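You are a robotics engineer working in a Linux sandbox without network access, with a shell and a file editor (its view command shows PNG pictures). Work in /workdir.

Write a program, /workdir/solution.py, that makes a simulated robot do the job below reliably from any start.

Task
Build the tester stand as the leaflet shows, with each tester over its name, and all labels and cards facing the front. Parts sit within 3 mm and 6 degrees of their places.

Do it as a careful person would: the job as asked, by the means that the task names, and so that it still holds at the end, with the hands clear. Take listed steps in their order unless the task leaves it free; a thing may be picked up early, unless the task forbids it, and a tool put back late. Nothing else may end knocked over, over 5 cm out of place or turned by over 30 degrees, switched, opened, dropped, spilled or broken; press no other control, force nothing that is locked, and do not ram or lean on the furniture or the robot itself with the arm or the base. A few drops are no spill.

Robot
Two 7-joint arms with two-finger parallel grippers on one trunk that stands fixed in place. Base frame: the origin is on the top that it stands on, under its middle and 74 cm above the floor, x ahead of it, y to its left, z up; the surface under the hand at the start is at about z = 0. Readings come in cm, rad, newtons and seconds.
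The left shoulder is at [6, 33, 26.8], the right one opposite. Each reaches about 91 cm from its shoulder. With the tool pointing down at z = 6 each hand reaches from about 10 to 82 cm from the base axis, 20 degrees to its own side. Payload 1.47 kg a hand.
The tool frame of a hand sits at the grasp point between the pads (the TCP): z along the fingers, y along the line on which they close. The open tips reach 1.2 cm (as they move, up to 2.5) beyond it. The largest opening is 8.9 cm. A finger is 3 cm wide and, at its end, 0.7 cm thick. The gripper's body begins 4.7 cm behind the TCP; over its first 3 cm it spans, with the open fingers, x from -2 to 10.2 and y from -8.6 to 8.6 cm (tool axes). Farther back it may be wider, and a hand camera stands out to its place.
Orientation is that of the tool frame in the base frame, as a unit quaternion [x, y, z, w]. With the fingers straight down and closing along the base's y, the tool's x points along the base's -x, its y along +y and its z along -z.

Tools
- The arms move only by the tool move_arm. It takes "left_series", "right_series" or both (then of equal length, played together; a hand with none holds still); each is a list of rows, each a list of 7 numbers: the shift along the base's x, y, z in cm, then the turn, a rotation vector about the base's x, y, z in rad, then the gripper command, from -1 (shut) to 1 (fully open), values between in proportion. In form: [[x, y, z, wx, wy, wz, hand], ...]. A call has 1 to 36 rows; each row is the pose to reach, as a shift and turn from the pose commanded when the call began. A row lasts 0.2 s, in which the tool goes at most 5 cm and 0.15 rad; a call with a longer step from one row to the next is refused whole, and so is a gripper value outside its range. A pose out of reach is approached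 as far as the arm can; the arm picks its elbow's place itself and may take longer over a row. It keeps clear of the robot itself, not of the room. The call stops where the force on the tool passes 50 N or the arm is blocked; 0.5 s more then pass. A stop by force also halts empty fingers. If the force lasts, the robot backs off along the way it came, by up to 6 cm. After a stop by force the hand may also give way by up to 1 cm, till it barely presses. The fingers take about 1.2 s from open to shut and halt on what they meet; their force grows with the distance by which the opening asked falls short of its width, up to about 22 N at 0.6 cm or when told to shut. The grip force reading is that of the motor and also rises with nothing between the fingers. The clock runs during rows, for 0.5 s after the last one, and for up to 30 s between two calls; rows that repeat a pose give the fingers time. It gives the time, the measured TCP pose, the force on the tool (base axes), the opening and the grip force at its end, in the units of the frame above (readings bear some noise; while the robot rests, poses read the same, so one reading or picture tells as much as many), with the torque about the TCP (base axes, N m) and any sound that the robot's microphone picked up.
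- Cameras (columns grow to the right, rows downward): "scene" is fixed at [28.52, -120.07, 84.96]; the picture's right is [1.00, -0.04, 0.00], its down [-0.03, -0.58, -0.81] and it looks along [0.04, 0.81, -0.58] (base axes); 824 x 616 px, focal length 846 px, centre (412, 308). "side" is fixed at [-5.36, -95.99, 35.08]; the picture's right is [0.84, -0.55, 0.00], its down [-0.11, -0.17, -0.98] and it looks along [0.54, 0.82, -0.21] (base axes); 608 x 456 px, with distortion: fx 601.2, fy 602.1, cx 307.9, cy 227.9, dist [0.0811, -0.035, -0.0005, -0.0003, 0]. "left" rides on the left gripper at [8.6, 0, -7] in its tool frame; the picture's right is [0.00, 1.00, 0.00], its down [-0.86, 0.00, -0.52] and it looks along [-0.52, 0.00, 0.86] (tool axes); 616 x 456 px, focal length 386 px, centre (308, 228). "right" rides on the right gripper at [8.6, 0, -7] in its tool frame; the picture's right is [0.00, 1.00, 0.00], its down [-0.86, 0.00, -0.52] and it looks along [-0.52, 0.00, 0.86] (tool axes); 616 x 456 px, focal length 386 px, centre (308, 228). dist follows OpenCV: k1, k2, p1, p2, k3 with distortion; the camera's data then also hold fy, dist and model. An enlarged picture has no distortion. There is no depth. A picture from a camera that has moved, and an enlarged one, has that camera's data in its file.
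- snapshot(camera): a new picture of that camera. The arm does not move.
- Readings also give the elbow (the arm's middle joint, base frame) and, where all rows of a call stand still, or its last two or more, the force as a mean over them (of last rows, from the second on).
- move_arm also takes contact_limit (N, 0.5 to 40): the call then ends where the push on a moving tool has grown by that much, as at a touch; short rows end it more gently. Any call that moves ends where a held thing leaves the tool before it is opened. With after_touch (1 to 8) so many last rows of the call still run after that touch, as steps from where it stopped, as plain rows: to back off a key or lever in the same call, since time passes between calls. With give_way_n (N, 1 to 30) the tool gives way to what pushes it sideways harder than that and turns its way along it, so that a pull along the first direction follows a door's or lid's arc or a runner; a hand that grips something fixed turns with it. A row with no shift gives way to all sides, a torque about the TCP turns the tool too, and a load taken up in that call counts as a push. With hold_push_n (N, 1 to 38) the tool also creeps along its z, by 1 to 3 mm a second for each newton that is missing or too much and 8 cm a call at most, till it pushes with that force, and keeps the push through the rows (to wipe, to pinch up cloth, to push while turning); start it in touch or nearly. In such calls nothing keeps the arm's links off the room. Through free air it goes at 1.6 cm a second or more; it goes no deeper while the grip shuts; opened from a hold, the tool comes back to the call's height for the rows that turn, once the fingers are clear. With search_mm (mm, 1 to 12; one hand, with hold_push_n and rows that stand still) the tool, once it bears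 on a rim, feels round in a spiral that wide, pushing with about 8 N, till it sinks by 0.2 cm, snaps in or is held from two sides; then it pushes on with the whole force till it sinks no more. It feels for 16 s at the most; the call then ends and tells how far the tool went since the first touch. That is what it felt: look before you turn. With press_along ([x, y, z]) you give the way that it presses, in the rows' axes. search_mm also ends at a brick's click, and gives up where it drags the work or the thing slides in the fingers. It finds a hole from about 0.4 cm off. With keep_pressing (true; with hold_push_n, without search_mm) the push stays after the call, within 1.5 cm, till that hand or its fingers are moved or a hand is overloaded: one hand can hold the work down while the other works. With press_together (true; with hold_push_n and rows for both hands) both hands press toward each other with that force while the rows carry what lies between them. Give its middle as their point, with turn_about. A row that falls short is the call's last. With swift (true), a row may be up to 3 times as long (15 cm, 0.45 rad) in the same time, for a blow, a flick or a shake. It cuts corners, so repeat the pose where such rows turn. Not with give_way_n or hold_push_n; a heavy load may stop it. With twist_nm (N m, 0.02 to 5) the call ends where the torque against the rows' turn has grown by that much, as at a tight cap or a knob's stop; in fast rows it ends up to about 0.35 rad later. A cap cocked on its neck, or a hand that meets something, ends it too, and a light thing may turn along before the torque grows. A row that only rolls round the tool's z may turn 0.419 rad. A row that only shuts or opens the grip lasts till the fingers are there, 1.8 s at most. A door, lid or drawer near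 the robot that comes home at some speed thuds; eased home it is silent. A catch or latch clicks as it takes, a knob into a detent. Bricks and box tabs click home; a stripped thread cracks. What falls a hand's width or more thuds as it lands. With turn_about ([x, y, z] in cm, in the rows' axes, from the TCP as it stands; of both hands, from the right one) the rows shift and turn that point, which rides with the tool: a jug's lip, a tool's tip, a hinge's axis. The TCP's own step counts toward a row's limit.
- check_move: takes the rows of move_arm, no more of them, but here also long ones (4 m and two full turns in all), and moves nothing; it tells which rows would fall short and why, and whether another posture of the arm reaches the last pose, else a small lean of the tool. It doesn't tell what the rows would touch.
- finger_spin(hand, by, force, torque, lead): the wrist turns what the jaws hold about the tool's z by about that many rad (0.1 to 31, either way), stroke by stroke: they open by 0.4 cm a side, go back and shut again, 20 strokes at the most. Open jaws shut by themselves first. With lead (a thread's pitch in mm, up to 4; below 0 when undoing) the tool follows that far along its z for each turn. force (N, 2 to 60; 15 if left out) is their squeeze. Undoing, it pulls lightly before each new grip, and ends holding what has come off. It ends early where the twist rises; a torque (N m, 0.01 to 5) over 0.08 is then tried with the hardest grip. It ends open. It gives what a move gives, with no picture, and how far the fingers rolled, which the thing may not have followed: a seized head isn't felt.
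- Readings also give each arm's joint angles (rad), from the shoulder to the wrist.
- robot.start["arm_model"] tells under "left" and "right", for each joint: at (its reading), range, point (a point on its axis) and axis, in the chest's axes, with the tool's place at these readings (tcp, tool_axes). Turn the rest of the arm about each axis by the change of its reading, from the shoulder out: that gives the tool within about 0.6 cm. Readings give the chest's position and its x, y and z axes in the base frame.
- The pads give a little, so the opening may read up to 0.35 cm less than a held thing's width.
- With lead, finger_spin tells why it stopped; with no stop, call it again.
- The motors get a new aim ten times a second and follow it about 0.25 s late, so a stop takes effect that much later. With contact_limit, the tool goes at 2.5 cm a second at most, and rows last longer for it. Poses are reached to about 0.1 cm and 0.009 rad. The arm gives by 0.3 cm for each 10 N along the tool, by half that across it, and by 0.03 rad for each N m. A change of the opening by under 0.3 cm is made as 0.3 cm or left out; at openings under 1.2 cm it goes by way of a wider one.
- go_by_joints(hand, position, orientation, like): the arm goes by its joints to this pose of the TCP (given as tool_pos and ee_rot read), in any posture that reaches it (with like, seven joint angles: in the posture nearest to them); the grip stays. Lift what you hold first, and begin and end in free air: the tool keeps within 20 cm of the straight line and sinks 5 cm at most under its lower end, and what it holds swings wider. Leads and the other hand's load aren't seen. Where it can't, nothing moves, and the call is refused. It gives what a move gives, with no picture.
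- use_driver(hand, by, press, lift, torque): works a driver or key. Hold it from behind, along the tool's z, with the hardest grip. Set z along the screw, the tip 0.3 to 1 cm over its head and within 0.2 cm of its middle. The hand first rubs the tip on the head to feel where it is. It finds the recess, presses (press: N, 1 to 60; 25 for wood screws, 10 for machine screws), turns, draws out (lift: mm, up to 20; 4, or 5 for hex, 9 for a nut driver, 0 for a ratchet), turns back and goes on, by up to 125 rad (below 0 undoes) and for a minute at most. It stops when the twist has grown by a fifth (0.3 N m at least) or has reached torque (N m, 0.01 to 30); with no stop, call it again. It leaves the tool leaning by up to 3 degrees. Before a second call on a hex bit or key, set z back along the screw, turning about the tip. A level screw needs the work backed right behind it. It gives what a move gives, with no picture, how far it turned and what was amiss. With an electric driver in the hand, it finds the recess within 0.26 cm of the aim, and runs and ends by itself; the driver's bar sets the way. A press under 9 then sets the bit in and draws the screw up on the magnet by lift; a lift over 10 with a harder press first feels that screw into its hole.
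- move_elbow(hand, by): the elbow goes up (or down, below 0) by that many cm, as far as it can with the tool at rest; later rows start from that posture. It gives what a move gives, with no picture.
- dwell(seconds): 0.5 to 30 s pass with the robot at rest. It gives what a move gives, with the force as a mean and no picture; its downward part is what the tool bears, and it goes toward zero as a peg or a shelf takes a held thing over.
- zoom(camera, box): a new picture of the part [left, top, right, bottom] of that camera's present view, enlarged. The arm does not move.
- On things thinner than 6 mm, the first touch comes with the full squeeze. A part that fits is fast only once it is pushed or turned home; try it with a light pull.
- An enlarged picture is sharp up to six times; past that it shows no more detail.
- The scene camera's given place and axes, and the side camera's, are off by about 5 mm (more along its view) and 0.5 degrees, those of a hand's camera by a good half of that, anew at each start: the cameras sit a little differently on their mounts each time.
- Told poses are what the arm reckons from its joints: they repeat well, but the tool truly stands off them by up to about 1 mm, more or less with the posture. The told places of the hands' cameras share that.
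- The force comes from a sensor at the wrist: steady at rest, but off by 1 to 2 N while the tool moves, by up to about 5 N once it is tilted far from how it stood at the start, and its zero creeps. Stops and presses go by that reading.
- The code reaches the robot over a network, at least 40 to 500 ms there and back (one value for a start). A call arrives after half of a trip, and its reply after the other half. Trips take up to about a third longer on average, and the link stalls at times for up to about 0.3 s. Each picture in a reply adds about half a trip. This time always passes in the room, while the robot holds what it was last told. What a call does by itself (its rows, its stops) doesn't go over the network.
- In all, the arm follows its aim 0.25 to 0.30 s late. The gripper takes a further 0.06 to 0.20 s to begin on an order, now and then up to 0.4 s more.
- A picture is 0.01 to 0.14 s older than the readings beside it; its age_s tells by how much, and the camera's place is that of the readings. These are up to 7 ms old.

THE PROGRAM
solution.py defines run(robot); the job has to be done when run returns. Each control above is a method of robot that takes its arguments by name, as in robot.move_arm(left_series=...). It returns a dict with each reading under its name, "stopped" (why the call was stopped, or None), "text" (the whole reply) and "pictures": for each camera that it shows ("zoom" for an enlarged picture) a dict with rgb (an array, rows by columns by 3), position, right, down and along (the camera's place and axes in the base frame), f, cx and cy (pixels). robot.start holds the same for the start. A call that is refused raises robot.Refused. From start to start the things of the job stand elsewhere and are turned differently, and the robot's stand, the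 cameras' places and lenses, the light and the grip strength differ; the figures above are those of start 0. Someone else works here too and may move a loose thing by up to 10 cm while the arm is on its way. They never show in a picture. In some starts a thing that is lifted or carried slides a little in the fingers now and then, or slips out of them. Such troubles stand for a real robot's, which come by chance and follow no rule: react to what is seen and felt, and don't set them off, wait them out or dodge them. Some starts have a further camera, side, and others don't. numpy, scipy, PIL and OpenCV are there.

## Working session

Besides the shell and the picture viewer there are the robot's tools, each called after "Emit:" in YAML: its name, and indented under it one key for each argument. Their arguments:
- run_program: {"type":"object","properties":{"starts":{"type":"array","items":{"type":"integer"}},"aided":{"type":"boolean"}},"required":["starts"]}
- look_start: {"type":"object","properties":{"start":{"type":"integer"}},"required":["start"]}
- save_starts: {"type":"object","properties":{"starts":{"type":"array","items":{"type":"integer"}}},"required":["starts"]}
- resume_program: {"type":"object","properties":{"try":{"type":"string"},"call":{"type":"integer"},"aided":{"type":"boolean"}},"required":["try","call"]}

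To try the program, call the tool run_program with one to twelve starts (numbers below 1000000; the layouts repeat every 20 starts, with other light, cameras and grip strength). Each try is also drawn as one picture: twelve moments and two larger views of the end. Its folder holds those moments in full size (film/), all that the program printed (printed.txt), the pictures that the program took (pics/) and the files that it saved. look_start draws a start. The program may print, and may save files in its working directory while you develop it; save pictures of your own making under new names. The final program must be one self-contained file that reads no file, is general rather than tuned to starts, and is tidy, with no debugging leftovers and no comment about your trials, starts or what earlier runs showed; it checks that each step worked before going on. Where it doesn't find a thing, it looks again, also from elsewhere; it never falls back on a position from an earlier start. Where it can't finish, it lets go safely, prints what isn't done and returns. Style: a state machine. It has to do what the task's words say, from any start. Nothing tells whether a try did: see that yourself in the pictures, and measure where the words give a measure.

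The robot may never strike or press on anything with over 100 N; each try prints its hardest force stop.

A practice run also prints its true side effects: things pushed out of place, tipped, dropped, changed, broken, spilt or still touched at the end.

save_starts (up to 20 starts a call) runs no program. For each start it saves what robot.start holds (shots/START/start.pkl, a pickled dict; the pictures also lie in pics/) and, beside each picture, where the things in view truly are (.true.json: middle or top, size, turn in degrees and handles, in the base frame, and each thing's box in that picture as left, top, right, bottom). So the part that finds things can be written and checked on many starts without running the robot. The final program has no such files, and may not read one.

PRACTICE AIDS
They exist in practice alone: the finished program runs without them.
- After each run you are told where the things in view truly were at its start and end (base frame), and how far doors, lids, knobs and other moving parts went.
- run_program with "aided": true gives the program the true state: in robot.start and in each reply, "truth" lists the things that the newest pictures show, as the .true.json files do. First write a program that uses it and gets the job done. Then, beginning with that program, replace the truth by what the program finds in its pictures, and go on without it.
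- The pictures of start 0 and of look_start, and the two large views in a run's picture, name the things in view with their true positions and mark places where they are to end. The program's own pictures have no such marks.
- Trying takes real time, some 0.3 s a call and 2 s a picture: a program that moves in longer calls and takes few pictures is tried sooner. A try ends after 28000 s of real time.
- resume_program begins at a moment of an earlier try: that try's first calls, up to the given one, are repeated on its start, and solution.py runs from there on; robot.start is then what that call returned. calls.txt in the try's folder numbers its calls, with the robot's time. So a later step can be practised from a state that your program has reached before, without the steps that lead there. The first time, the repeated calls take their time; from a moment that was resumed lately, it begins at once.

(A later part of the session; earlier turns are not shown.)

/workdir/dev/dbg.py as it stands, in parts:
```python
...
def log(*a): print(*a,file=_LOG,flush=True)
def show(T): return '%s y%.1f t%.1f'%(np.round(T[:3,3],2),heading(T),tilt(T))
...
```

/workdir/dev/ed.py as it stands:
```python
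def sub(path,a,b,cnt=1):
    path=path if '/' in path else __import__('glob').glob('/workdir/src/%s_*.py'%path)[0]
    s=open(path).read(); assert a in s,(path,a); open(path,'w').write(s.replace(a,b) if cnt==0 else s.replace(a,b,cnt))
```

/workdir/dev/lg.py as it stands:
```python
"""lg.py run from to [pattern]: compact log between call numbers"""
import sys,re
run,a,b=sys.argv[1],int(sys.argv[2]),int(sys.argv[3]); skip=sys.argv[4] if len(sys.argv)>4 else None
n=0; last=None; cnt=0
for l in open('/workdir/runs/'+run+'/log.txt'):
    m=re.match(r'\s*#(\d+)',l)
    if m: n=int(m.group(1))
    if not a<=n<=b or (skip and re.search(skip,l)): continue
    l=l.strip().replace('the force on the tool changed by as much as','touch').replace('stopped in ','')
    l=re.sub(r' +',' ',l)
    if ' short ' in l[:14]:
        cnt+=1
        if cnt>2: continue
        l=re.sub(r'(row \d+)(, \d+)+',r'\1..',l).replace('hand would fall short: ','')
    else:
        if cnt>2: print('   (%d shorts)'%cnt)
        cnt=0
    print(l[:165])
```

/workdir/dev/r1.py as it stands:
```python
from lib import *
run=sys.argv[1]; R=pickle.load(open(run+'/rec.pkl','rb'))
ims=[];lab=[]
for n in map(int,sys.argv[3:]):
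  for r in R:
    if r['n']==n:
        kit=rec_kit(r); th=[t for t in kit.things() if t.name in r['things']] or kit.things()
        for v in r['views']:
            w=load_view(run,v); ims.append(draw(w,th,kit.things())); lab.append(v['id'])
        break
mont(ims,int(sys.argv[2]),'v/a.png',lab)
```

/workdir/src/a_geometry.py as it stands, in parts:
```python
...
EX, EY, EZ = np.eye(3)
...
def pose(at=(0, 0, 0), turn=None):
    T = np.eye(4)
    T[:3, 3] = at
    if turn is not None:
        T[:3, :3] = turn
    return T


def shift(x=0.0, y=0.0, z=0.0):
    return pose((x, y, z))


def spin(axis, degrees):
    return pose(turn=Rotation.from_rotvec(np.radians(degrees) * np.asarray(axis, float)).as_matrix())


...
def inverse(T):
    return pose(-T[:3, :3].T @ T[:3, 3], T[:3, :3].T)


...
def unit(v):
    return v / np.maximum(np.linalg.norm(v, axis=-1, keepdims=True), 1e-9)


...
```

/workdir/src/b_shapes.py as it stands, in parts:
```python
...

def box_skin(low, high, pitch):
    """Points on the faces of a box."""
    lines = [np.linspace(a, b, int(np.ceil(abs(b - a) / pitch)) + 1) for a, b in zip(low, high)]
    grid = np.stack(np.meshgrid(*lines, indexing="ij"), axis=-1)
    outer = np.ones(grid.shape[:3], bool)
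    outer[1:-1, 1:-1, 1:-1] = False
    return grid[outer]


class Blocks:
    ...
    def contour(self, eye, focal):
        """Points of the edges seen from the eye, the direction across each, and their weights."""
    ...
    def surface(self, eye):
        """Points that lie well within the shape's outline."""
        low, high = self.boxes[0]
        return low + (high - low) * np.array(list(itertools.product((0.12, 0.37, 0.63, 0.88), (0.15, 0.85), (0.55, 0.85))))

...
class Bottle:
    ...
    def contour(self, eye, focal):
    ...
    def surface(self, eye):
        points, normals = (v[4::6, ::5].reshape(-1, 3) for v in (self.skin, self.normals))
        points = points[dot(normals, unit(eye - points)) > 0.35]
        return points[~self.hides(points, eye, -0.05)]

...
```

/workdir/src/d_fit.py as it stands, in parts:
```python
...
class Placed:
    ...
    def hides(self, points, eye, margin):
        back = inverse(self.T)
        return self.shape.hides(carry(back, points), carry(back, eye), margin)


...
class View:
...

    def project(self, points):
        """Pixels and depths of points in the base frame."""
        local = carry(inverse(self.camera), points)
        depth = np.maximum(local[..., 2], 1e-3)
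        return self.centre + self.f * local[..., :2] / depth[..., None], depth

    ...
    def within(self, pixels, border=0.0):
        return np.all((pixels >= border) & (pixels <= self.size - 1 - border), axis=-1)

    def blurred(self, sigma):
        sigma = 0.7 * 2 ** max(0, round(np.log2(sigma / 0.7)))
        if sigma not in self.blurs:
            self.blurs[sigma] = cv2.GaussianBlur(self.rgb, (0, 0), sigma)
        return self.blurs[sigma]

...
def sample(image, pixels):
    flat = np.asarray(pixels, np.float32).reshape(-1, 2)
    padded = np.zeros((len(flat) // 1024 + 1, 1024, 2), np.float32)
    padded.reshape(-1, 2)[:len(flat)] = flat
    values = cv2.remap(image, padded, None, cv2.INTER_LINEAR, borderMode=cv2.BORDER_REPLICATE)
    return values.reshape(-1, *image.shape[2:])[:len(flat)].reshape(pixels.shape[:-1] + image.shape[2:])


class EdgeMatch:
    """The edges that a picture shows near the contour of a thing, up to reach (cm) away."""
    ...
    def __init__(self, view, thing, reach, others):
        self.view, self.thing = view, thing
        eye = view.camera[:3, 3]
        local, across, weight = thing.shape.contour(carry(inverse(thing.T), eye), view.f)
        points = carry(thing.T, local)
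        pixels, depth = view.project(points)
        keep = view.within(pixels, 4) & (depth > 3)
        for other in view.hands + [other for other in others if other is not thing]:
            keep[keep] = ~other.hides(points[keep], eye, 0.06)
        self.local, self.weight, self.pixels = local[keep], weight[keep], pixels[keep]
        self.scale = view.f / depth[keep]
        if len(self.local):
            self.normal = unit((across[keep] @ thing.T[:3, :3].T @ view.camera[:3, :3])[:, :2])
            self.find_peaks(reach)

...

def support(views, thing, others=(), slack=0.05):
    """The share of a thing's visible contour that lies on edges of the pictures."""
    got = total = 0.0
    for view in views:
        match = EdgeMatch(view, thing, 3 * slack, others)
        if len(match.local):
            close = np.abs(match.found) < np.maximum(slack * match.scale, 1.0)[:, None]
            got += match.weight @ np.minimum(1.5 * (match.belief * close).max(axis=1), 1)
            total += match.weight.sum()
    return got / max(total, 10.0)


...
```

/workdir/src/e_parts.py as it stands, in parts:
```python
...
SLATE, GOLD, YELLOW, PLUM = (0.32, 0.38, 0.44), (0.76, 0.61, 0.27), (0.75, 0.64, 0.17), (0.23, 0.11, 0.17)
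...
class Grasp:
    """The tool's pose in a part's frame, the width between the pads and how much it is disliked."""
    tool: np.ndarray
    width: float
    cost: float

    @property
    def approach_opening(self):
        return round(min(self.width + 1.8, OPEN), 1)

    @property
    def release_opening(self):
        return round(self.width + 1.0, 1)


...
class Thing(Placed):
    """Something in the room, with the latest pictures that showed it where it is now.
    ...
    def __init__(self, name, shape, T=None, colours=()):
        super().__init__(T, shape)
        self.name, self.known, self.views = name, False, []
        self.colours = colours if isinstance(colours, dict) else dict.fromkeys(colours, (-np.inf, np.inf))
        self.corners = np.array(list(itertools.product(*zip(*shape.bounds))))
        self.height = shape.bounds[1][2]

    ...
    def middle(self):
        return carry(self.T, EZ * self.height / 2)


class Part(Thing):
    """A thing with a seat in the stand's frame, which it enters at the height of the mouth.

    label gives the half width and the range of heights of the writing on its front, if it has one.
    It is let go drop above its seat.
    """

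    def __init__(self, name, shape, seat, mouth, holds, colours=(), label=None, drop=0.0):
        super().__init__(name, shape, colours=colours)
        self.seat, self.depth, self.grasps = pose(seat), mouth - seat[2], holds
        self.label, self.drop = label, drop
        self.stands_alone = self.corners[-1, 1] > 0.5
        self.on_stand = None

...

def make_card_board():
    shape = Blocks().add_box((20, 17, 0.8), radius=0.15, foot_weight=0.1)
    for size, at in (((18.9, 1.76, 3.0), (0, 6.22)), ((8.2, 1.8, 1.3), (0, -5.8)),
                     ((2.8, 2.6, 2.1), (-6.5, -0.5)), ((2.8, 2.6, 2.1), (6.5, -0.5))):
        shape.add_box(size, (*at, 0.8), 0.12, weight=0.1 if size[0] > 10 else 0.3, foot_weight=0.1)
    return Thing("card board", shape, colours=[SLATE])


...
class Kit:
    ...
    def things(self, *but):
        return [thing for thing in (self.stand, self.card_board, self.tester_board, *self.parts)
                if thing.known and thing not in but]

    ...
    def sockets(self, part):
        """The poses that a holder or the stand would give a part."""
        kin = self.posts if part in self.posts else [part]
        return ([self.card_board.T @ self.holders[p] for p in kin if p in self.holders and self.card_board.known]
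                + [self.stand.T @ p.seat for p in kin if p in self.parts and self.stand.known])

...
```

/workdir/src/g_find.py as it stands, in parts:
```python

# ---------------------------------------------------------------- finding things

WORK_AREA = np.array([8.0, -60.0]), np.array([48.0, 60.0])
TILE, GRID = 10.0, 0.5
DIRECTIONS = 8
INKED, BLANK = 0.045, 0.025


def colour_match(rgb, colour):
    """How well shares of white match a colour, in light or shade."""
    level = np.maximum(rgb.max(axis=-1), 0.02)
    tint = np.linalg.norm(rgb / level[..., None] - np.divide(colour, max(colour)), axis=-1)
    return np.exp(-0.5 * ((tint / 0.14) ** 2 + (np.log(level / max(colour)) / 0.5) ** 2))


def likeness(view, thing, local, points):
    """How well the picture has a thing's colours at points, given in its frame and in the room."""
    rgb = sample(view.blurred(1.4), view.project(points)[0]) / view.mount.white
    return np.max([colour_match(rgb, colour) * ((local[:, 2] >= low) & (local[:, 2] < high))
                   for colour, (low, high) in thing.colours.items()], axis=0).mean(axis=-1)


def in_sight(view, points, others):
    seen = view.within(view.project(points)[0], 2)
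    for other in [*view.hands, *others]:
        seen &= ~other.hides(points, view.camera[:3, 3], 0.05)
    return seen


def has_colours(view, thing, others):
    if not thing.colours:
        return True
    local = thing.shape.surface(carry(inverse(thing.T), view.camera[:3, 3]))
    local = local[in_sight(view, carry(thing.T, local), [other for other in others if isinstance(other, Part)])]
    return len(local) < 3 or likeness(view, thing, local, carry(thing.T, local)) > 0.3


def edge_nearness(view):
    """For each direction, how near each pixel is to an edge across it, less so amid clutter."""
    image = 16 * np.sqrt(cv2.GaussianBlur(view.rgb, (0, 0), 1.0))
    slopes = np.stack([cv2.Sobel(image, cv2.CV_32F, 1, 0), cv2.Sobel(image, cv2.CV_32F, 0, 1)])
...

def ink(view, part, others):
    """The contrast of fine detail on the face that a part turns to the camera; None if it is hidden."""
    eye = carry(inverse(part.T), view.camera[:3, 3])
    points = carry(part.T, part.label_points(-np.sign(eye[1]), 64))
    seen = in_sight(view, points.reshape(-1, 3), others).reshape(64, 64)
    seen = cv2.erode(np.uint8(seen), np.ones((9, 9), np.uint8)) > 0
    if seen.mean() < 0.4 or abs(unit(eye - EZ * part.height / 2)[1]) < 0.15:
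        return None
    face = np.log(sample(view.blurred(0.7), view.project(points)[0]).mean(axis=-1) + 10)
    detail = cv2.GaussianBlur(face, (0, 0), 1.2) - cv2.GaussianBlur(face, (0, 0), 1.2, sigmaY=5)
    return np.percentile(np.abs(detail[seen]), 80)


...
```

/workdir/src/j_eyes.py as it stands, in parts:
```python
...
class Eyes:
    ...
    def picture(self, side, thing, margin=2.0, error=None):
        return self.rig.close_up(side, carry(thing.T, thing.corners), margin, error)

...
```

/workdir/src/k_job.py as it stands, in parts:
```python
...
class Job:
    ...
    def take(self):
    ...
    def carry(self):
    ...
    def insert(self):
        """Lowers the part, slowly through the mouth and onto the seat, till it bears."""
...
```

```bash
cd /workdir && grep -n "plan \|TROUBLE" runs/014_start5/log.txt | cut -c1-120 | head -16; n=$(grep "INSERT hand" runs/014_start5/log.txt | head -1 | cut -d' ' -f1 | tr -d '#'); python3 dev/lg.py 014_start5 $((n-45)) $((n+35)) | cut -c1-170
```

```text
33:  plan right cost 0.9 w 1.6 yaw -1>1 lean -0 final
66:  plan left cost 1.6 w 1.6 yaw -1>1 lean -0 final
100:  plan left cost 0.2 w 0.3 yaw -90>-89 lean -0 final
151:  plan right cost 1.0 w 5.8 yaw -58>1 lean 15 final
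191:  plan right cost 2.4 w 2.5 yaw 87>-90 lean -0 relay [13.11  7.3   0.1 ] y-90.0 t0.0
233:  plan right cost 0.4 w 4.0 yaw 1>1 lean 15 final
274:  plan left cost 1.3 w 4.1 yaw 5>1 lean 45 final
308:  plan right cost 3.5 w 3.9 yaw 5>0 lean -15 relay [12.88 13.34  0.06] y-90.0 t0.0
340:  plan left cost 3.5 w 2.0 yaw 89>90 lean 15 relay [30.12 -6.53  0.57] y-90.0 t0.0
369:  plan right cost 3.3 w 3.9 yaw 0>0 lean -0 relay [12.88 13.34  0.06] y-90.0 t0.0
417:  plan left cost 3.6 w 2.0 yaw 83>90 lean 12 relay [30.12 -6.53  0.57] y-90.0 t0.0
440:  plan right cost 1.3 w 3.9 yaw -0>1 lean 35 final
512:  TROUBLE the hand lotion does not go in
519:  TROUBLE the way with the hand lotion is barred
535:  TROUBLE the hand lotion does not go in
542:  TROUBLE the way with the hand lotion is barred
#698 strays [] {'stand': 1.0, 'tester ': 1.0, 'right p': 0.93, 'hand lo': 1.0}
#699 track hand lotion right -> True [30.2 -6.71 0.71] y-90.6 t0.3 err [ 0.02 -0.09 0.17] dyaw 0.4 sup [1.0]
#699 t=1441 rt=1597 TAKE hand lotion
#701 move_arm right [29.84, -6.7, 8.88] F [-0.3, 0.2, -0.3] w 5.68
#702 track hand lotion right -> True [30.29 -6.68 0.64] y-90.7 t0.4 err [ 0.12 -0.06 0.1 ] dyaw 0.3 sup [1.0]
width 3.84 held-nominal [ 0.03 -0.04 -0.05 0.09 0.33 -0.02]
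#704 t=1455 rt=1602 LIFT hand lotion
#705 move_arm right [29.9, -6.65, 11.27] F [-0.2, 0.1, -0.9] w 3.84
#706 check_load hand lotion right -> True [30.24 -6.76 3.14] y-90.2 t1.8 err [ 0.19 -0.11 0.1 ] dyaw 0.8 sup [0.91]
weight 0.5
#706 t=1457 rt=1604 CARRY hand lotion
#708 t=1465 rt=1607 ALIGN hand lotion
#709 short left row 7 (row 7: the arm would meet the other arm; short by 3.0 cm and 0.89 rad; no clear posture reaches the last pose from
#722 measure_load hand lotion right -> True [23.11 20.74 5. ] y-95.0 t2.2 err [ 0.13 -0.09 0.15] dyaw -0.0 ttilt 3 sup [0.96, 1.0, 0.99, 1.0, 0.83, 0.97]
#722 measure_load stand right -> True [23.49 13.41 0.1 ] y-89.0 t0.1 err [ 0.09 -0.09 0.1 ] dyaw -0.0 sup [0.93, 0.94, 0.92, 0.89, 0.96, 0.96]
#737 measure_load hand lotion right -> True [23.12 20.73 2.91] y-88.9 t0.4 err [ 0.06 -0.08 0.17] dyaw 0.1 sup [0.92, 1.0, 1.0, 1.0, 0.88, 1.0]
#737 measure_load stand right -> True [23.49 13.45 0.08] y-89.0 t0.1 err [ 0.1 -0.05 0.08] dyaw 0.0 sup [0.93, 0.91, 0.96, 0.97, 0.96, 0.99]
miss 0.020 held-nominal [ 0. -0.05 -0.09 2.93 -0.62 4.36]
#738 t=1518 rt=1641 INSERT hand lotion
#739 move_arm right [22.96, 20.71, 10.85] F [-0.2, 0.5, -0.9] w 3.81
#740 move_arm right [22.97, 20.68, 11.15] F [-0.3, 0.3, -0.8] w 3.81
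left 2.09
#740 t=1522 rt=1642 ALIGN hand lotion
#752 measure_load hand lotion right -> True [23.23 20.59 3.07] y-88.7 t0.4 err [ 0.14 -0.07 0.13] dyaw 0.3 sup [1.0, 1.0, 0.88, 1.0, 0.87, 1.0]
#752 measure_load stand right -> True [23.52 13.43 0.1 ] y-89.0 t0.1 err [ 0.12 -0.06 0.1 ] dyaw 0.0 sup [0.95, 0.98, 0.91, 0.91, 0.97, 0.98]
#767 measure_load hand lotion right -> True [23.17 20.68 3.14] y-89.7 t0.2 err [ 0.17 -0.04 0.1 ] dyaw 0.3 ttilt 1 sup [0.83, 1.0, 1.0, 1.0, 0.92, 1.0]
#767 measure_load stand right -> True [23.51 13.43 0.09] y-89.0 t0.2 err [ 0.11 -0.07 0.09] dyaw 0.0 sup [0.92, 0.9, 0.96, 0.97, 0.98, 0.97]
miss 0.044 held-nominal [-0.01 -0.07 -0.07 3.27 -0.64 4.6 ]
#768 t=1563 rt=1671 INSERT hand lotion
#769 move_arm right [22.97, 20.68, 10.64] F [-0.2, 0.3, -0.7] w 3.81
#770 move_arm right [22.93, 20.75, 11.05] F [0.0, 0.1, -1.1] w 3.81
left 1.97
#770 t=1568 rt=1673 ALIGN hand lotion
```

```bash
cd /workdir && awk '$1>700 && $1<745' runs/014_start5/arm.txt | cut -c1-140; grep "^739\|^ *739" runs/014_start5/calls.txt; python3 dev/lg.py 014_start5 430 690 "track|strays|short|move_arm|measure|ink|check" | cut -c1-120 | head -60; ls runs/014_start5/film | head -20
```

```text
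701 move_arm right [29.84, -6.7, 8.88] yaw -1 q [129 -33 -69 158 -87  60 -54] elbow [19.0, -41.01, 52.3] easy -95
703 move_arm right [29.96, -6.62, 8.78] yaw -1 q [130 -32 -70 159 -87  59 -53] elbow [18.8, -40.8, 52.5] easy -95
704 move_arm right [29.95, -6.62, 8.78] yaw -1 q [130 -32 -70 158 -87  59 -53] elbow [18.8, -40.8, 52.5] easy -95
705 move_arm right [29.9, -6.65, 11.27] yaw -1 q [125 -37 -63 159 -83  63 -57] elbow [18.69, -43.09, 51.71] easy -95
708 move_arm right [22.55, 20.77, 12.99] yaw 1 q [127  32 -48 111 -19  43 -83] elbow [-1.81, -16.01, 50.01] easy -78
711 move_arm left [25.16, 42.86, 32.73] yaw 160 q [ 23 -51 -24 135 -22 105 -15] elbow [-11.5, 42.61, 48.91] easy -24
712 move_arm left [18.31, 38.8, 26.98] yaw -75 q [ 25 -96 -35 154 -20 107 121] elbow [-19.48, 48.31, 28.3] easy 66
713 move_elbow left [18.31, 38.8, 26.99] yaw -75 q [ 25 -96 -35 154 -20 107 121] elbow [-19.48, 48.31, 28.3] easy 66
717 move_arm left [23.13, 39.55, 26.96] yaw -90 q [ 38 -87 -42 148 -26 103 112] elbow [-14.71, 53.69, 32.31] easy 64
718 move_elbow left [23.17, 39.52, 27.01] yaw -90 q [ 25 -75 -39 149 -18  97  98] elbow [-17.4, 47.3, 38.29] easy 64
723 move_arm right [22.92, 20.64, 11.04] yaw 6 q [124  30 -46 115 -20  36 -87] elbow [-0.8, -15.99, 50.29] easy -85
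724 move_arm right [22.94, 20.67, 10.98] yaw 7 q [124  30 -46 115 -21  36 -87] elbow [-0.91, -16.02, 50.21] easy -85
725 move_arm right [22.92, 20.74, 11.0] yaw 6 q [125  31 -47 115 -19  36 -88] elbow [-1.2, -15.89, 50.09] easy -85
727 move_arm left [23.23, 39.42, 27.03] yaw -90 q [ 25 -75 -39 149 -18  97  98] elbow [-17.4, 47.4, 38.19] easy 64
728 move_elbow left [23.22, 39.42, 27.03] yaw -90 q [ 19 -71 -37 150 -15  95  92] elbow [-17.99, 44.31, 40.4] easy 64
732 move_arm left [17.38, 42.41, 23.28] yaw -75 q [  19 -104  -51  154  -28  110  114] elbow [-20.41, 46.09, 22.91] easy 51
733 move_elbow left [17.39, 42.42, 23.29] yaw -75 q [  19 -104  -51  154  -28  110  114] elbow [-20.39, 46.2, 22.9] easy 51
738 move_arm right [22.95, 20.72, 11.11] yaw 6 q [125  31 -47 115 -19  37 -88] elbow [-1.2, -15.89, 50.09] easy -85
739 move_arm right [22.96, 20.71, 10.85] yaw 6 q [124  31 -46 115 -20  36 -87] elbow [-0.9, -15.8, 50.1] easy -85
740 move_arm right [22.97, 20.68, 11.15] yaw 6 q [124  30 -46 115 -20  37 -87] elbow [-0.79, -16.01, 50.2] easy -85
742 move_arm left [17.38, 42.52, 23.41] yaw -75 q [  19 -104  -51  153  -28  110  114] elbow [-20.49, 46.1, 23.09] easy 51
743 move_elbow left [17.38, 42.52, 23.4] yaw -75 q [  19 -104  -51  153  -28  110  114] elbow [-20.49, 46.1, 23.09] easy 51
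739 1520.5 s move_arm
miss 0.032 held-nominal [-0.1 -0.03 0.05 -0.46 -0.3 -1.25]
#458 t=928 rt=1332 INSERT night lotion
left 0.01
#459 t=940 rt=1335 RELEASE night lotion
#461 t=947 rt=1338 VERIFY night lotion
on stand [-0.06 -0.02 0.04 -0.22 -0.01 0.03]
#465 t=947 rt=1342 CHOOSE night lotion
#465 t=947 rt=1342 LOCATE foot talc
#471 t=961 rt=1348 MAKE_PLAN foot talc
plan left cost 1.3 w 4.1 yaw 5>1 lean 45 final
#474 t=968 rt=1351 APPROACH foot talc
#480 t=984 rt=1359 TAKE foot talc
width 4.05 held-nominal [-0.07 -0.01 0.08 -0.31 -0.13 0.35]
#485 t=1000 rt=1364 LIFT foot talc
weight 1.0
#487 t=1002 rt=1367 CARRY foot talc
#489 t=1009 rt=1370 ALIGN foot talc
miss 0.040 held-nominal [-0.05 -0.03 0.05 -0.25 0.33 -0.71]
#519 t=1077 rt=1414 INSERT foot talc
left -0.01
#520 t=1082 rt=1416 RELEASE foot talc
#522 t=1088 rt=1418 VERIFY foot talc
on stand [-0.01 0.01 0.03 0.23 0.22 -0.16]
#526 t=1088 rt=1421 CHOOSE foot talc
#526 t=1088 rt=1421 LOCATE hand lotion
#533 t=1103 rt=1427 MAKE_PLAN hand lotion
plan right cost 3.5 w 3.9 yaw 5>0 lean -15 relay [12.88 13.34 0.06] y-90.0 t0.0
#537 t=1117 rt=1436 APPROACH hand lotion
#543 t=1125 rt=1440 TAKE hand lotion
width 3.84 held-nominal [-0.05 0.01 -0.04 0.08 -0.25 0.44]
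#547 t=1136 rt=1444 LIFT hand lotion
weight 0.9
#549 t=1138 rt=1446 CARRY hand lotion
#551 t=1145 rt=1449 SET_DOWN hand lotion
#555 t=1156 rt=1454 CHOOSE hand lotion
#555 t=1156 rt=1454 LOCATE hand lotion
#562 t=1167 rt=1459 MAKE_PLAN hand lotion
#566 go_by_joints left [33.98, 47.91, 40.03] F [-0.1, -0.1, 0.5] w 5.12
plan left cost 3.5 w 2.0 yaw 89>90 lean 15 relay [30.12 -6.53 0.57] y-90.0 t0.0
#576 t=1194 rt=1477 APPROACH hand lotion
#582 t=1209 rt=1483 TAKE hand lotion
width 2.12 held-nominal [ 0.03 -0. 0. -0.08 -0.08 0.04]
#586 t=1220 rt=1487 LIFT hand lotion
weight 0.5
#588 t=1223 rt=1489 CARRY hand lotion
#590 t=1230 rt=1492 SET_DOWN hand lotion
#594 t=1240 rt=1496 CHOOSE hand lotion
#594 t=1240 rt=1496 LOCATE hand lotion
#601 t=1251 rt=1502 MAKE_PLAN hand lotion
plan right cost 3.3 w 3.9 yaw 0>0 lean -0 relay [12.88 13.34 0.06] y-90.0 t0.0
#611 t=1266 rt=1516 APPROACH hand lotion
#616 t=1280 rt=1520 TAKE hand lotion
width 3.84 held-nominal [-0.04 -0. -0. 0.04 -0.22 -0.13]
#620 t=1291 rt=1523 LIFT hand lotion
weight 0.8
#622 t=1294 rt=1525 CARRY hand lotion
#624 t=1301 rt=1529 SET_DOWN hand lotion
#628 t=1311 rt=1533 CHOOSE hand lotion
#628 t=1311 rt=1533 LOCATE hand lotion
#650 t=1337 rt=1546 MAKE_PLAN hand lotion
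00_0s.png
01_56s.png
02_103s.png
03_236s.png
04_376s.png
05_589s.png
06_812s.png
07_999s.png
08_1230s.png
09_1682s.png
10_2073s.png
11_2458s.png
```

```bash
cd /workdir && python3 dev/r1.py runs/014_start6 2 22 34 41 45
```

```text
(no output)
```

View /workdir/v/a.png

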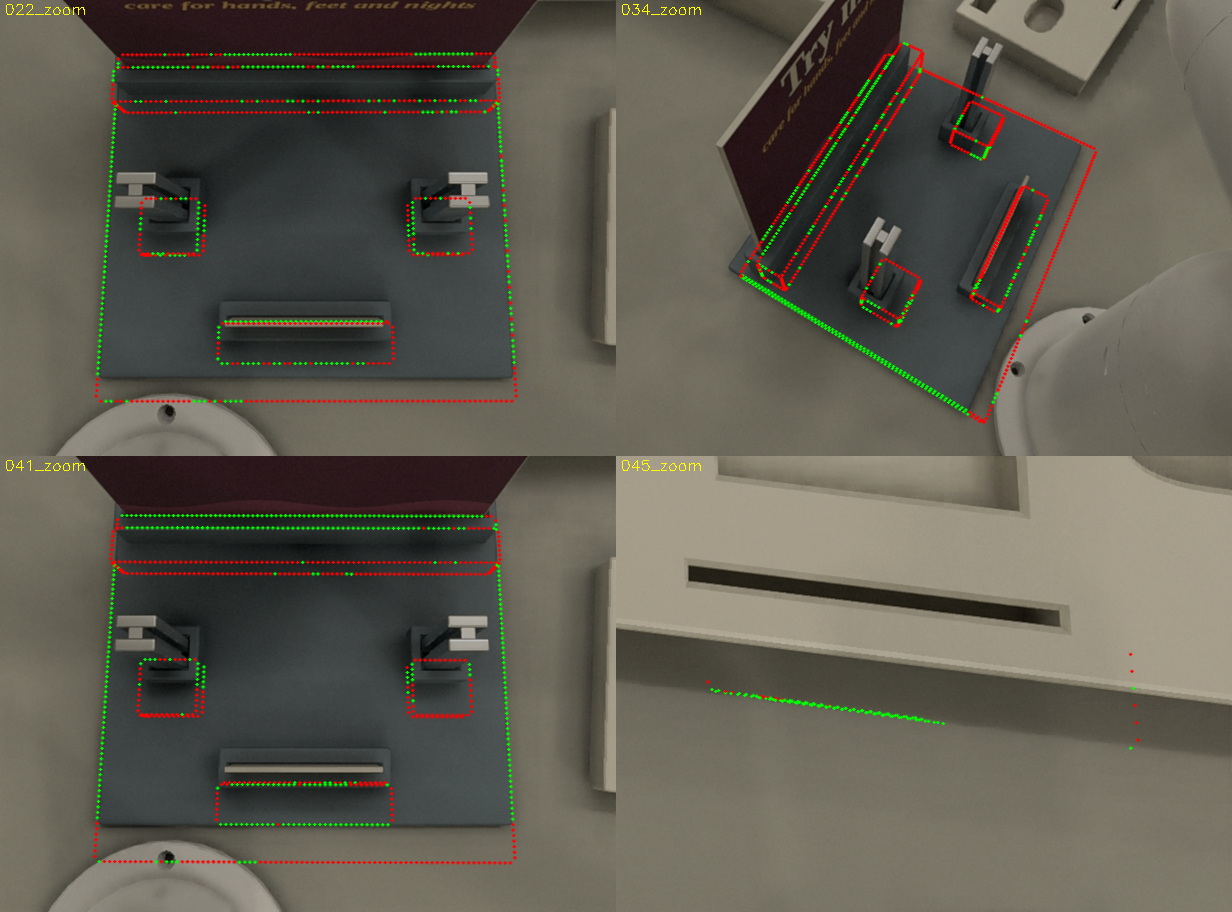

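```bash
cd /workdir && python3 dev/r1.py runs/014_start2 2 79 82; python3 dev/lg.py 009_start0 0 9999 | grep -n -i -B4 -A6 "left the tool\|did not come" | cut -c1-170 | head -40; python3 - <<'E'
import pickle
R=pickle.load(open('/workdir/runs/014_start2/rec.pkl','rb'))
for r in R:
    if r['n'] in (79,82,89):
        print(r['n'],[(t['centre'],t.get('tilt'),t.get('foot_top_z')) for t in r['views'][-1]['truth']['grooved post']])
E
```

```text
60-#135 t=188 rt=102 LIFT left post
61-#136 move_arm left [31.03, 35.39, 13.7] F [0.2, -0.7, 0.0] w 1.55
62-weight 0.2
63-#136 t=190 rt=103 CARRY left post
64:#138 move_arm left [31.01, 35.1, 13.67] F [0.1, -0.9, 0.2] w 0.0 row 1 (left hand): the held thing left the tool; the commanded pose is now the measured one
65:TROUBLE the left hand was stopped on its way: row 1 (left hand): the held thing left the tool; the commanded pose is now the measured one
66-#138 t=191 rt=104 RECOVER left post
67-#138 t=191 rt=104 FINISH left post
79 [([29.9, 39.1, 5.8], 0, [0.8, 10.8]), ([30.6, 26.2, 5.8], 0, [0.8, 10.8])]
82 [([29.9, 39.1, 5.8], 0, [0.8, 10.8]), ([30.6, 26.1, 7.8], 0, [2.8, 12.8])]
89 [([29.9, 39.1, 5.8], 0, [0.8, 10.8]), ([32.4, 18.3, 3.1], 62, [0.0, 6.1])]
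```

View /workdir/v/a.png

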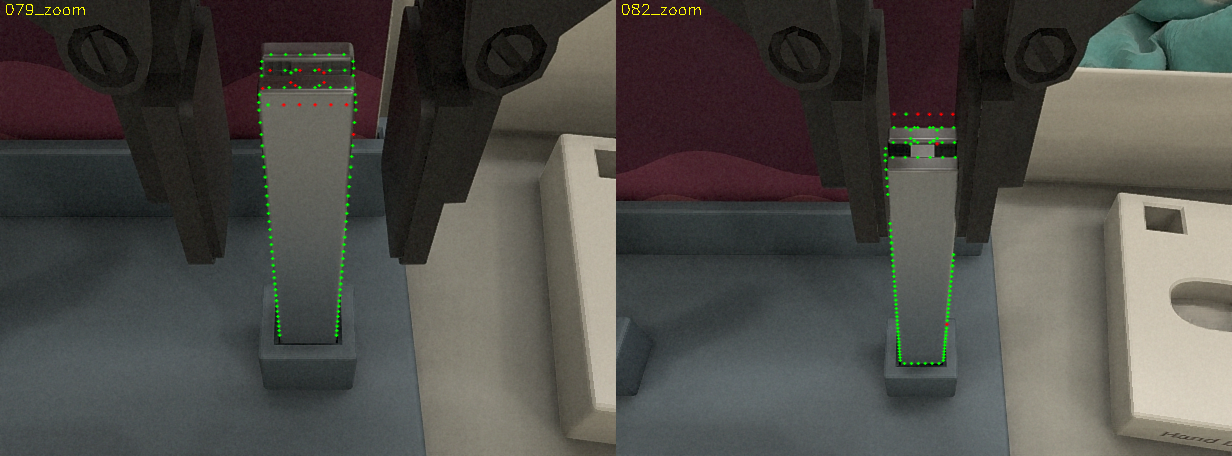

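```bash
cd /workdir && mkdir -p old && cp -r src old/src_014 && python3 - <<'E'
s=open('src/g_find.py').read()
tail=s[s.index('def ink(view'):]
head='''

# ---------------------------------------------------------------- finding things

WORK_AREA = np.array([8.0, -62.0]), np.array([48.0, 62.0])
GRID, SEARCH_RADIUS = 0.5, 22.0
DIRECTIONS = 8
TIPS = (15, 30, 42, 54, 64, 73, 82, 90, 98, 107, 118, 135, 180)
INKED, BLANK = 0.045, 0.025


def colour_match(rgb, colour):
    """How well shares of white match a colour, in light or shade."""
    level = np.maximum(rgb.max(axis=-1), 0.02)
    tint = np.linalg.norm(rgb / level[..., None] - np.divide(colour, max(colour)), axis=-1)
    return np.exp(-0.5 * ((tint / 0.14) ** 2 + (np.log(level / max(colour)) / 0.5) ** 2))


def in_sight(view, points, others):
    seen = view.within(view.project(points)[0], 2)
    for other in [*view.hands, *others]:
        seen &= ~other.hides(points, view.eye, 0.05)
    return seen


def has_colours(views, thing, others):
    """Whether the pictures have a thing's colours where they should."""
    matches = []
    for view in views if thing.colours else ():
        local = thing.shape.surface(carry(inverse(thing.T), view.eye))
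        local = local[in_sight(view, carry(thing.T, local), [other for other in others if isinstance(other, Part)])]
        rgb = sample(view.blurred(1.4), view.project(carry(thing.T, local))[0]) / view.mount.white
        matches += list(np.max([colour_match(rgb, colour) * shown for colour, shown in thing.paint(local)], axis=0))
    return len(matches) < 3 or np.mean(matches) > 0.3


def direction_bins(normals):
    return np.arctan2(normals[..., 1], normals[..., 0]) / np.pi * DIRECTIONS


def edge_nearness(view, known):
    """For each direction, how near each pixel is to an edge across it that no known thing explains."""
    image = 16 * np.sqrt(cv2.GaussianBlur(view.rgb, (0, 0), 1.0))
    slopes = np.stack([cv2.Sobel(image, cv2.CV_32F, 1, 0), cv2.Sobel(image, cv2.CV_32F, 0, 1)])
    strongest = np.linalg.norm(slopes, axis=0).argmax(axis=-1)
    dx, dy = np.take_along_axis(slopes, strongest[None, ..., None], -1)[..., 0]
    edges = cv2.Canny(dx.astype(np.int16), dy.astype(np.int16), 10, 22, L2gradient=True)
    for thing in known:
        for pixel in EdgeMatch(view, thing, 0.2, known).pixels:
            cv2.circle(edges, [int(v + 0.5) for v in pixel], 2, 0, -1)
    direction, near = direction_bins(np.dstack([dx, dy])), []
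    for k in range(DIRECTIONS):
        across = np.abs((direction - k + DIRECTIONS / 2) % DIRECTIONS - DIRECTIONS / 2) < 1
        distance = cv2.distanceTransform(np.uint8(~((edges > 0) & across)), cv2.DIST_L2, 3)
        near.append(np.exp(-0.5 * (np.minimum(distance, 20) / 2.5) ** 2))
    return np.array(near) - 0.4 * np.mean(near, axis=0)


class Clues:
    """Rates how well one picture shows a thing at a pose T, moved by each of many shifts."""

    def __init__(self, view, thing, known):
        self.view, self.thing, self.nearness = view, thing, edge_nearness(view, known)
        self.matches = {colour: colour_match(view.blurred(1.4) / view.mount.white, colour) for colour in thing.colours}

    def pixels(self, points, shifts):
        """Rows and columns of the shifted points, and which of them are in the picture."""
        camera = self.view.camera
        x, y, z = np.float32(carry(inverse(camera), points).T)[:, None] + np.float32(shifts @ camera[:3, :3]).T[..., None]
        scale = np.float32(self.view.f) / np.maximum(z, 1)
        column, row = ((v * scale + float(middle + 0.5)).astype(np.int32) for v, middle in zip((x, y), self.view.centre))
        inside = (column > 0) & (column < self.view.size[0]) & (row > 0) & (row < self.view.size[1])
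        return row * inside, column * inside, inside

    def colour(self, T, shifts):
        if not self.matches:
            return np.ones(len(shifts))
        local = self.thing.shape.surface(carry(inverse(T), self.view.eye))
        row, column, inside = self.pixels(carry(T, local), shifts)
        likeness = np.max([self.matches[colour][row, column] * shown for colour, shown in self.thing.paint(local)], axis=0)
        return np.minimum(1, 1.5 * (likeness * inside).sum(axis=1) / max(len(local), 1))

    def outline(self, T, shifts):
        local, across, weight = self.thing.shape.contour(carry(inverse(T), self.view.eye), self.view.f)
        some = np.searchsorted(np.cumsum(weight), (np.arange(60) + 0.5) / 60 * weight.sum())
        direction = np.round(direction_bins(across[some] @ T[:3, :3].T @ self.view.camera[:3, :3])).astype(int)
        row, column, inside = self.pixels(carry(T, local[some]), shifts)
        return (self.nearness[direction % DIRECTIONS, row, column] * inside).mean(axis=1)


class Terrain:
    """The heights of what a part may come to rest on, or against, around a place."""

    CELL, CELLS = 0.25, 300

    def __init__(self, middle, things):
        self.middle, self.heights = middle[:2], np.zeros((self.CELLS, self.CELLS), np.float32)
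        boxes = [carry(thing.T, box_corners(*box)) for thing in things for box in thing.shape.boxes]
        for corners in sorted(boxes, key=lambda corners: corners[:, 2].max()):
            outline = cv2.convexHull(self.cells(corners[:, :2] - self.middle) + self.CELLS // 2)
            cv2.fillConvexPoly(self.heights, outline, float(corners[:, 2].max()))
        self.beside = cv2.dilate(self.heights, np.ones((5, 5), np.uint8))

    def cells(self, offsets):
        return np.round(offsets / self.CELL).astype(np.int32)

    def rests(self, thing, T, offsets):
        """Of the level offsets from a pose T, those at which a thing is at rest, each with the height for that."""
        skin = carry(T, thing.skin) - (*self.middle, 0)
        skin = skin[np.argsort(skin[:, 2])]
        tiles = np.round(skin[:, :2] / max(1.2, thing.height / 7))
        under = skin[np.unique(tiles, axis=0, return_index=True)[1]]
        index = ((self.cells(offsets) + self.CELLS // 2) @ [1, self.CELLS])[:, None] + self.cells(under[:, :2]) @ [1, self.CELLS]
        height = (self.heights.take(index) - np.float32(under[:, 2])).max(axis=1)
        touches = height[:, None] + np.float32(under[:, 2]) - self.beside.take(index) < 0.6
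        along = under[:, :2] @ unit(T[:2, 2])
        steady = touches[:, along < 0.3].any(axis=1) & touches[:, along > -0.3].any(axis=1)
        return np.c_[offsets, height][steady]


def attitudes(thing, fallen):
    """The ways in which a thing may be turned, with its middle over the origin."""
    if not isinstance(thing, Part):
        return [spin(EZ, yaw) for yaw in range(-132, -47, 3)]
    if fallen:
        rolls = (0, 90) if thing.stands_alone and isinstance(thing.shape, Blocks) else (0,)
        turns = [spin(EZ, yaw) @ spin(EX, tip) @ spin(EZ, roll)
                 for yaw, tip, roll in itertools.product(range(0, 360, 8), TIPS, rolls)
                 if tip <= 90 or not thing.reversible]
    else:
        turns = [spin(EZ, yaw) for yaw in range(0, 180, 12) if thing.stands_alone]
    return [turn @ shift(z=-thing.height / 2) for turn in turns]


def guesses(views, thing, kit, near, fallen):
    """The poses around a place at which the pictures seem to show a thing, the likeliest first."""
    known = kit.things(thing)
    clues, terrain = [Clues(view, thing, known) for view in views], Terrain(near, known)
    steps = np.arange(-SEARCH_RADIUS, SEARCH_RADIUS + GRID, GRID)
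    offsets = np.array(list(itertools.product(steps, steps)))
    offsets = offsets[np.all((offsets + near[:2] > WORK_AREA[0]) & (offsets + near[:2] < WORK_AREA[1]), axis=1)]
    options = [(T, np.zeros((1, 3)), 0.2) for T in kit.sockets(thing)]
    for T in (shift(*near[:2]) @ T for T in attitudes(thing, fallen)):
        shifts = terrain.rests(thing, T, offsets) if isinstance(thing, Part) else np.pad(offsets, ((0, 0), (0, 1)))
        options.append((T, shifts, 0.0))
    rated = []
    for T, shifts, bonus in options:
        colour = np.mean([clue.colour(T, shifts) for clue in clues], axis=0)
        shifts, colour = shifts[colour > 0.35], colour[colour > 0.35]
        if len(shifts):
            scores = bonus + colour * np.mean([clue.outline(T, shifts) for clue in clues], axis=0)
            rated += [(scores[i], pose(shifts[i]) @ T) for i in np.argsort(-scores)[:6]]
    taken = []
    for score, T in sorted(rated, key=lambda entry: -entry[0]):
        if score > 0.15 and all(thing.displacement(T, other) > 0.9 for other in taken):
            taken.append(T)
            yield T


'''
open('src/g_find.py','w').write(head+tail.replace('view.camera[:3, 3]','view.eye'))
import sys; sys.path.insert(0,'dev')
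from ed import sub
sub('d','''    def project(self, points):''','''    @property
    def eye(self):
        return self.camera[:3, 3]

    def project(self, points):''')
sub('d','eye = view.camera[:3, 3]\n','eye = view.eye\n')
sub('d','''        self.local, self.weight, self.pixels = local[keep], weight[keep], pixels[keep]
''','''        self.local, self.weight, self.pixels, self.whole = local[keep], weight[keep], pixels[keep], weight.sum()
''')
sub('d','''def support(views, thing, others=(), slack=0.05):
    """The share of a thing's visible contour that lies on edges of the pictures."""
    got = total = 0.0
    for view in views:
        match = EdgeMatch(view, thing, 3 * slack, others)
''','''def support(views, thing, others=(), slack=0.05, least=0.0):
    """The share of a thing's visible contour that lies on edges; the least share of it counts as visible."""
    got = total = whole = 0.0
    for view in views:
        match = EdgeMatch(view, thing, 3 * slack, others)
        whole += match.whole
''')
sub('d','return got / max(total, 10.0)','return got / max(total, least * whole, 10.0)')
sub('b','''def box_skin(''','''def box_corners(low, high):
    return np.array(list(itertools.product(*zip(low, high))))


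def box_skin(''')
sub('e','self.corners = np.array(list(itertools.product(*zip(*shape.bounds))))','self.corners = box_corners(*shape.bounds)')
sub('e','''        return carry(self.T, EZ * self.height / 2)
''','''        return carry(self.T, EZ * self.height / 2)

    def paint(self, points):
        """Each colour, and at which of the points (in the thing's frame) it may show."""
        return [(colour, (points[:, 2] >= low) & (points[:, 2] < high)) for colour, (low, high) in self.colours.items()]

    def displacement(self, A, B):
        """How far the thing's corners at one pose are from its corners at another."""
        gaps = np.linalg.norm(carry(A, self.corners)[:, None] - carry(B, self.corners), axis=-1)
        return gaps.min(axis=1).max()
''')
sub('e','''        self.stands_alone = self.corners[-1, 1] > 0.5
''','''        self.stands_alone, self.reversible = self.corners[-1, 1] > 0.5, not colours
''')
sub('e','''    return Thing("card board", shape, colours=[SLATE])''','''    shape.edges = shape.edges[shape.edges[:, 1] < 4.5]
    return Thing("card board", shape, colours=[SLATE])''')
sub('e','''def make_card_board():
''','''def make_card_board():
    """The board with the holders, less the edges at its back, which the header card hides."""
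''')
E
```

```text
(no output)
```

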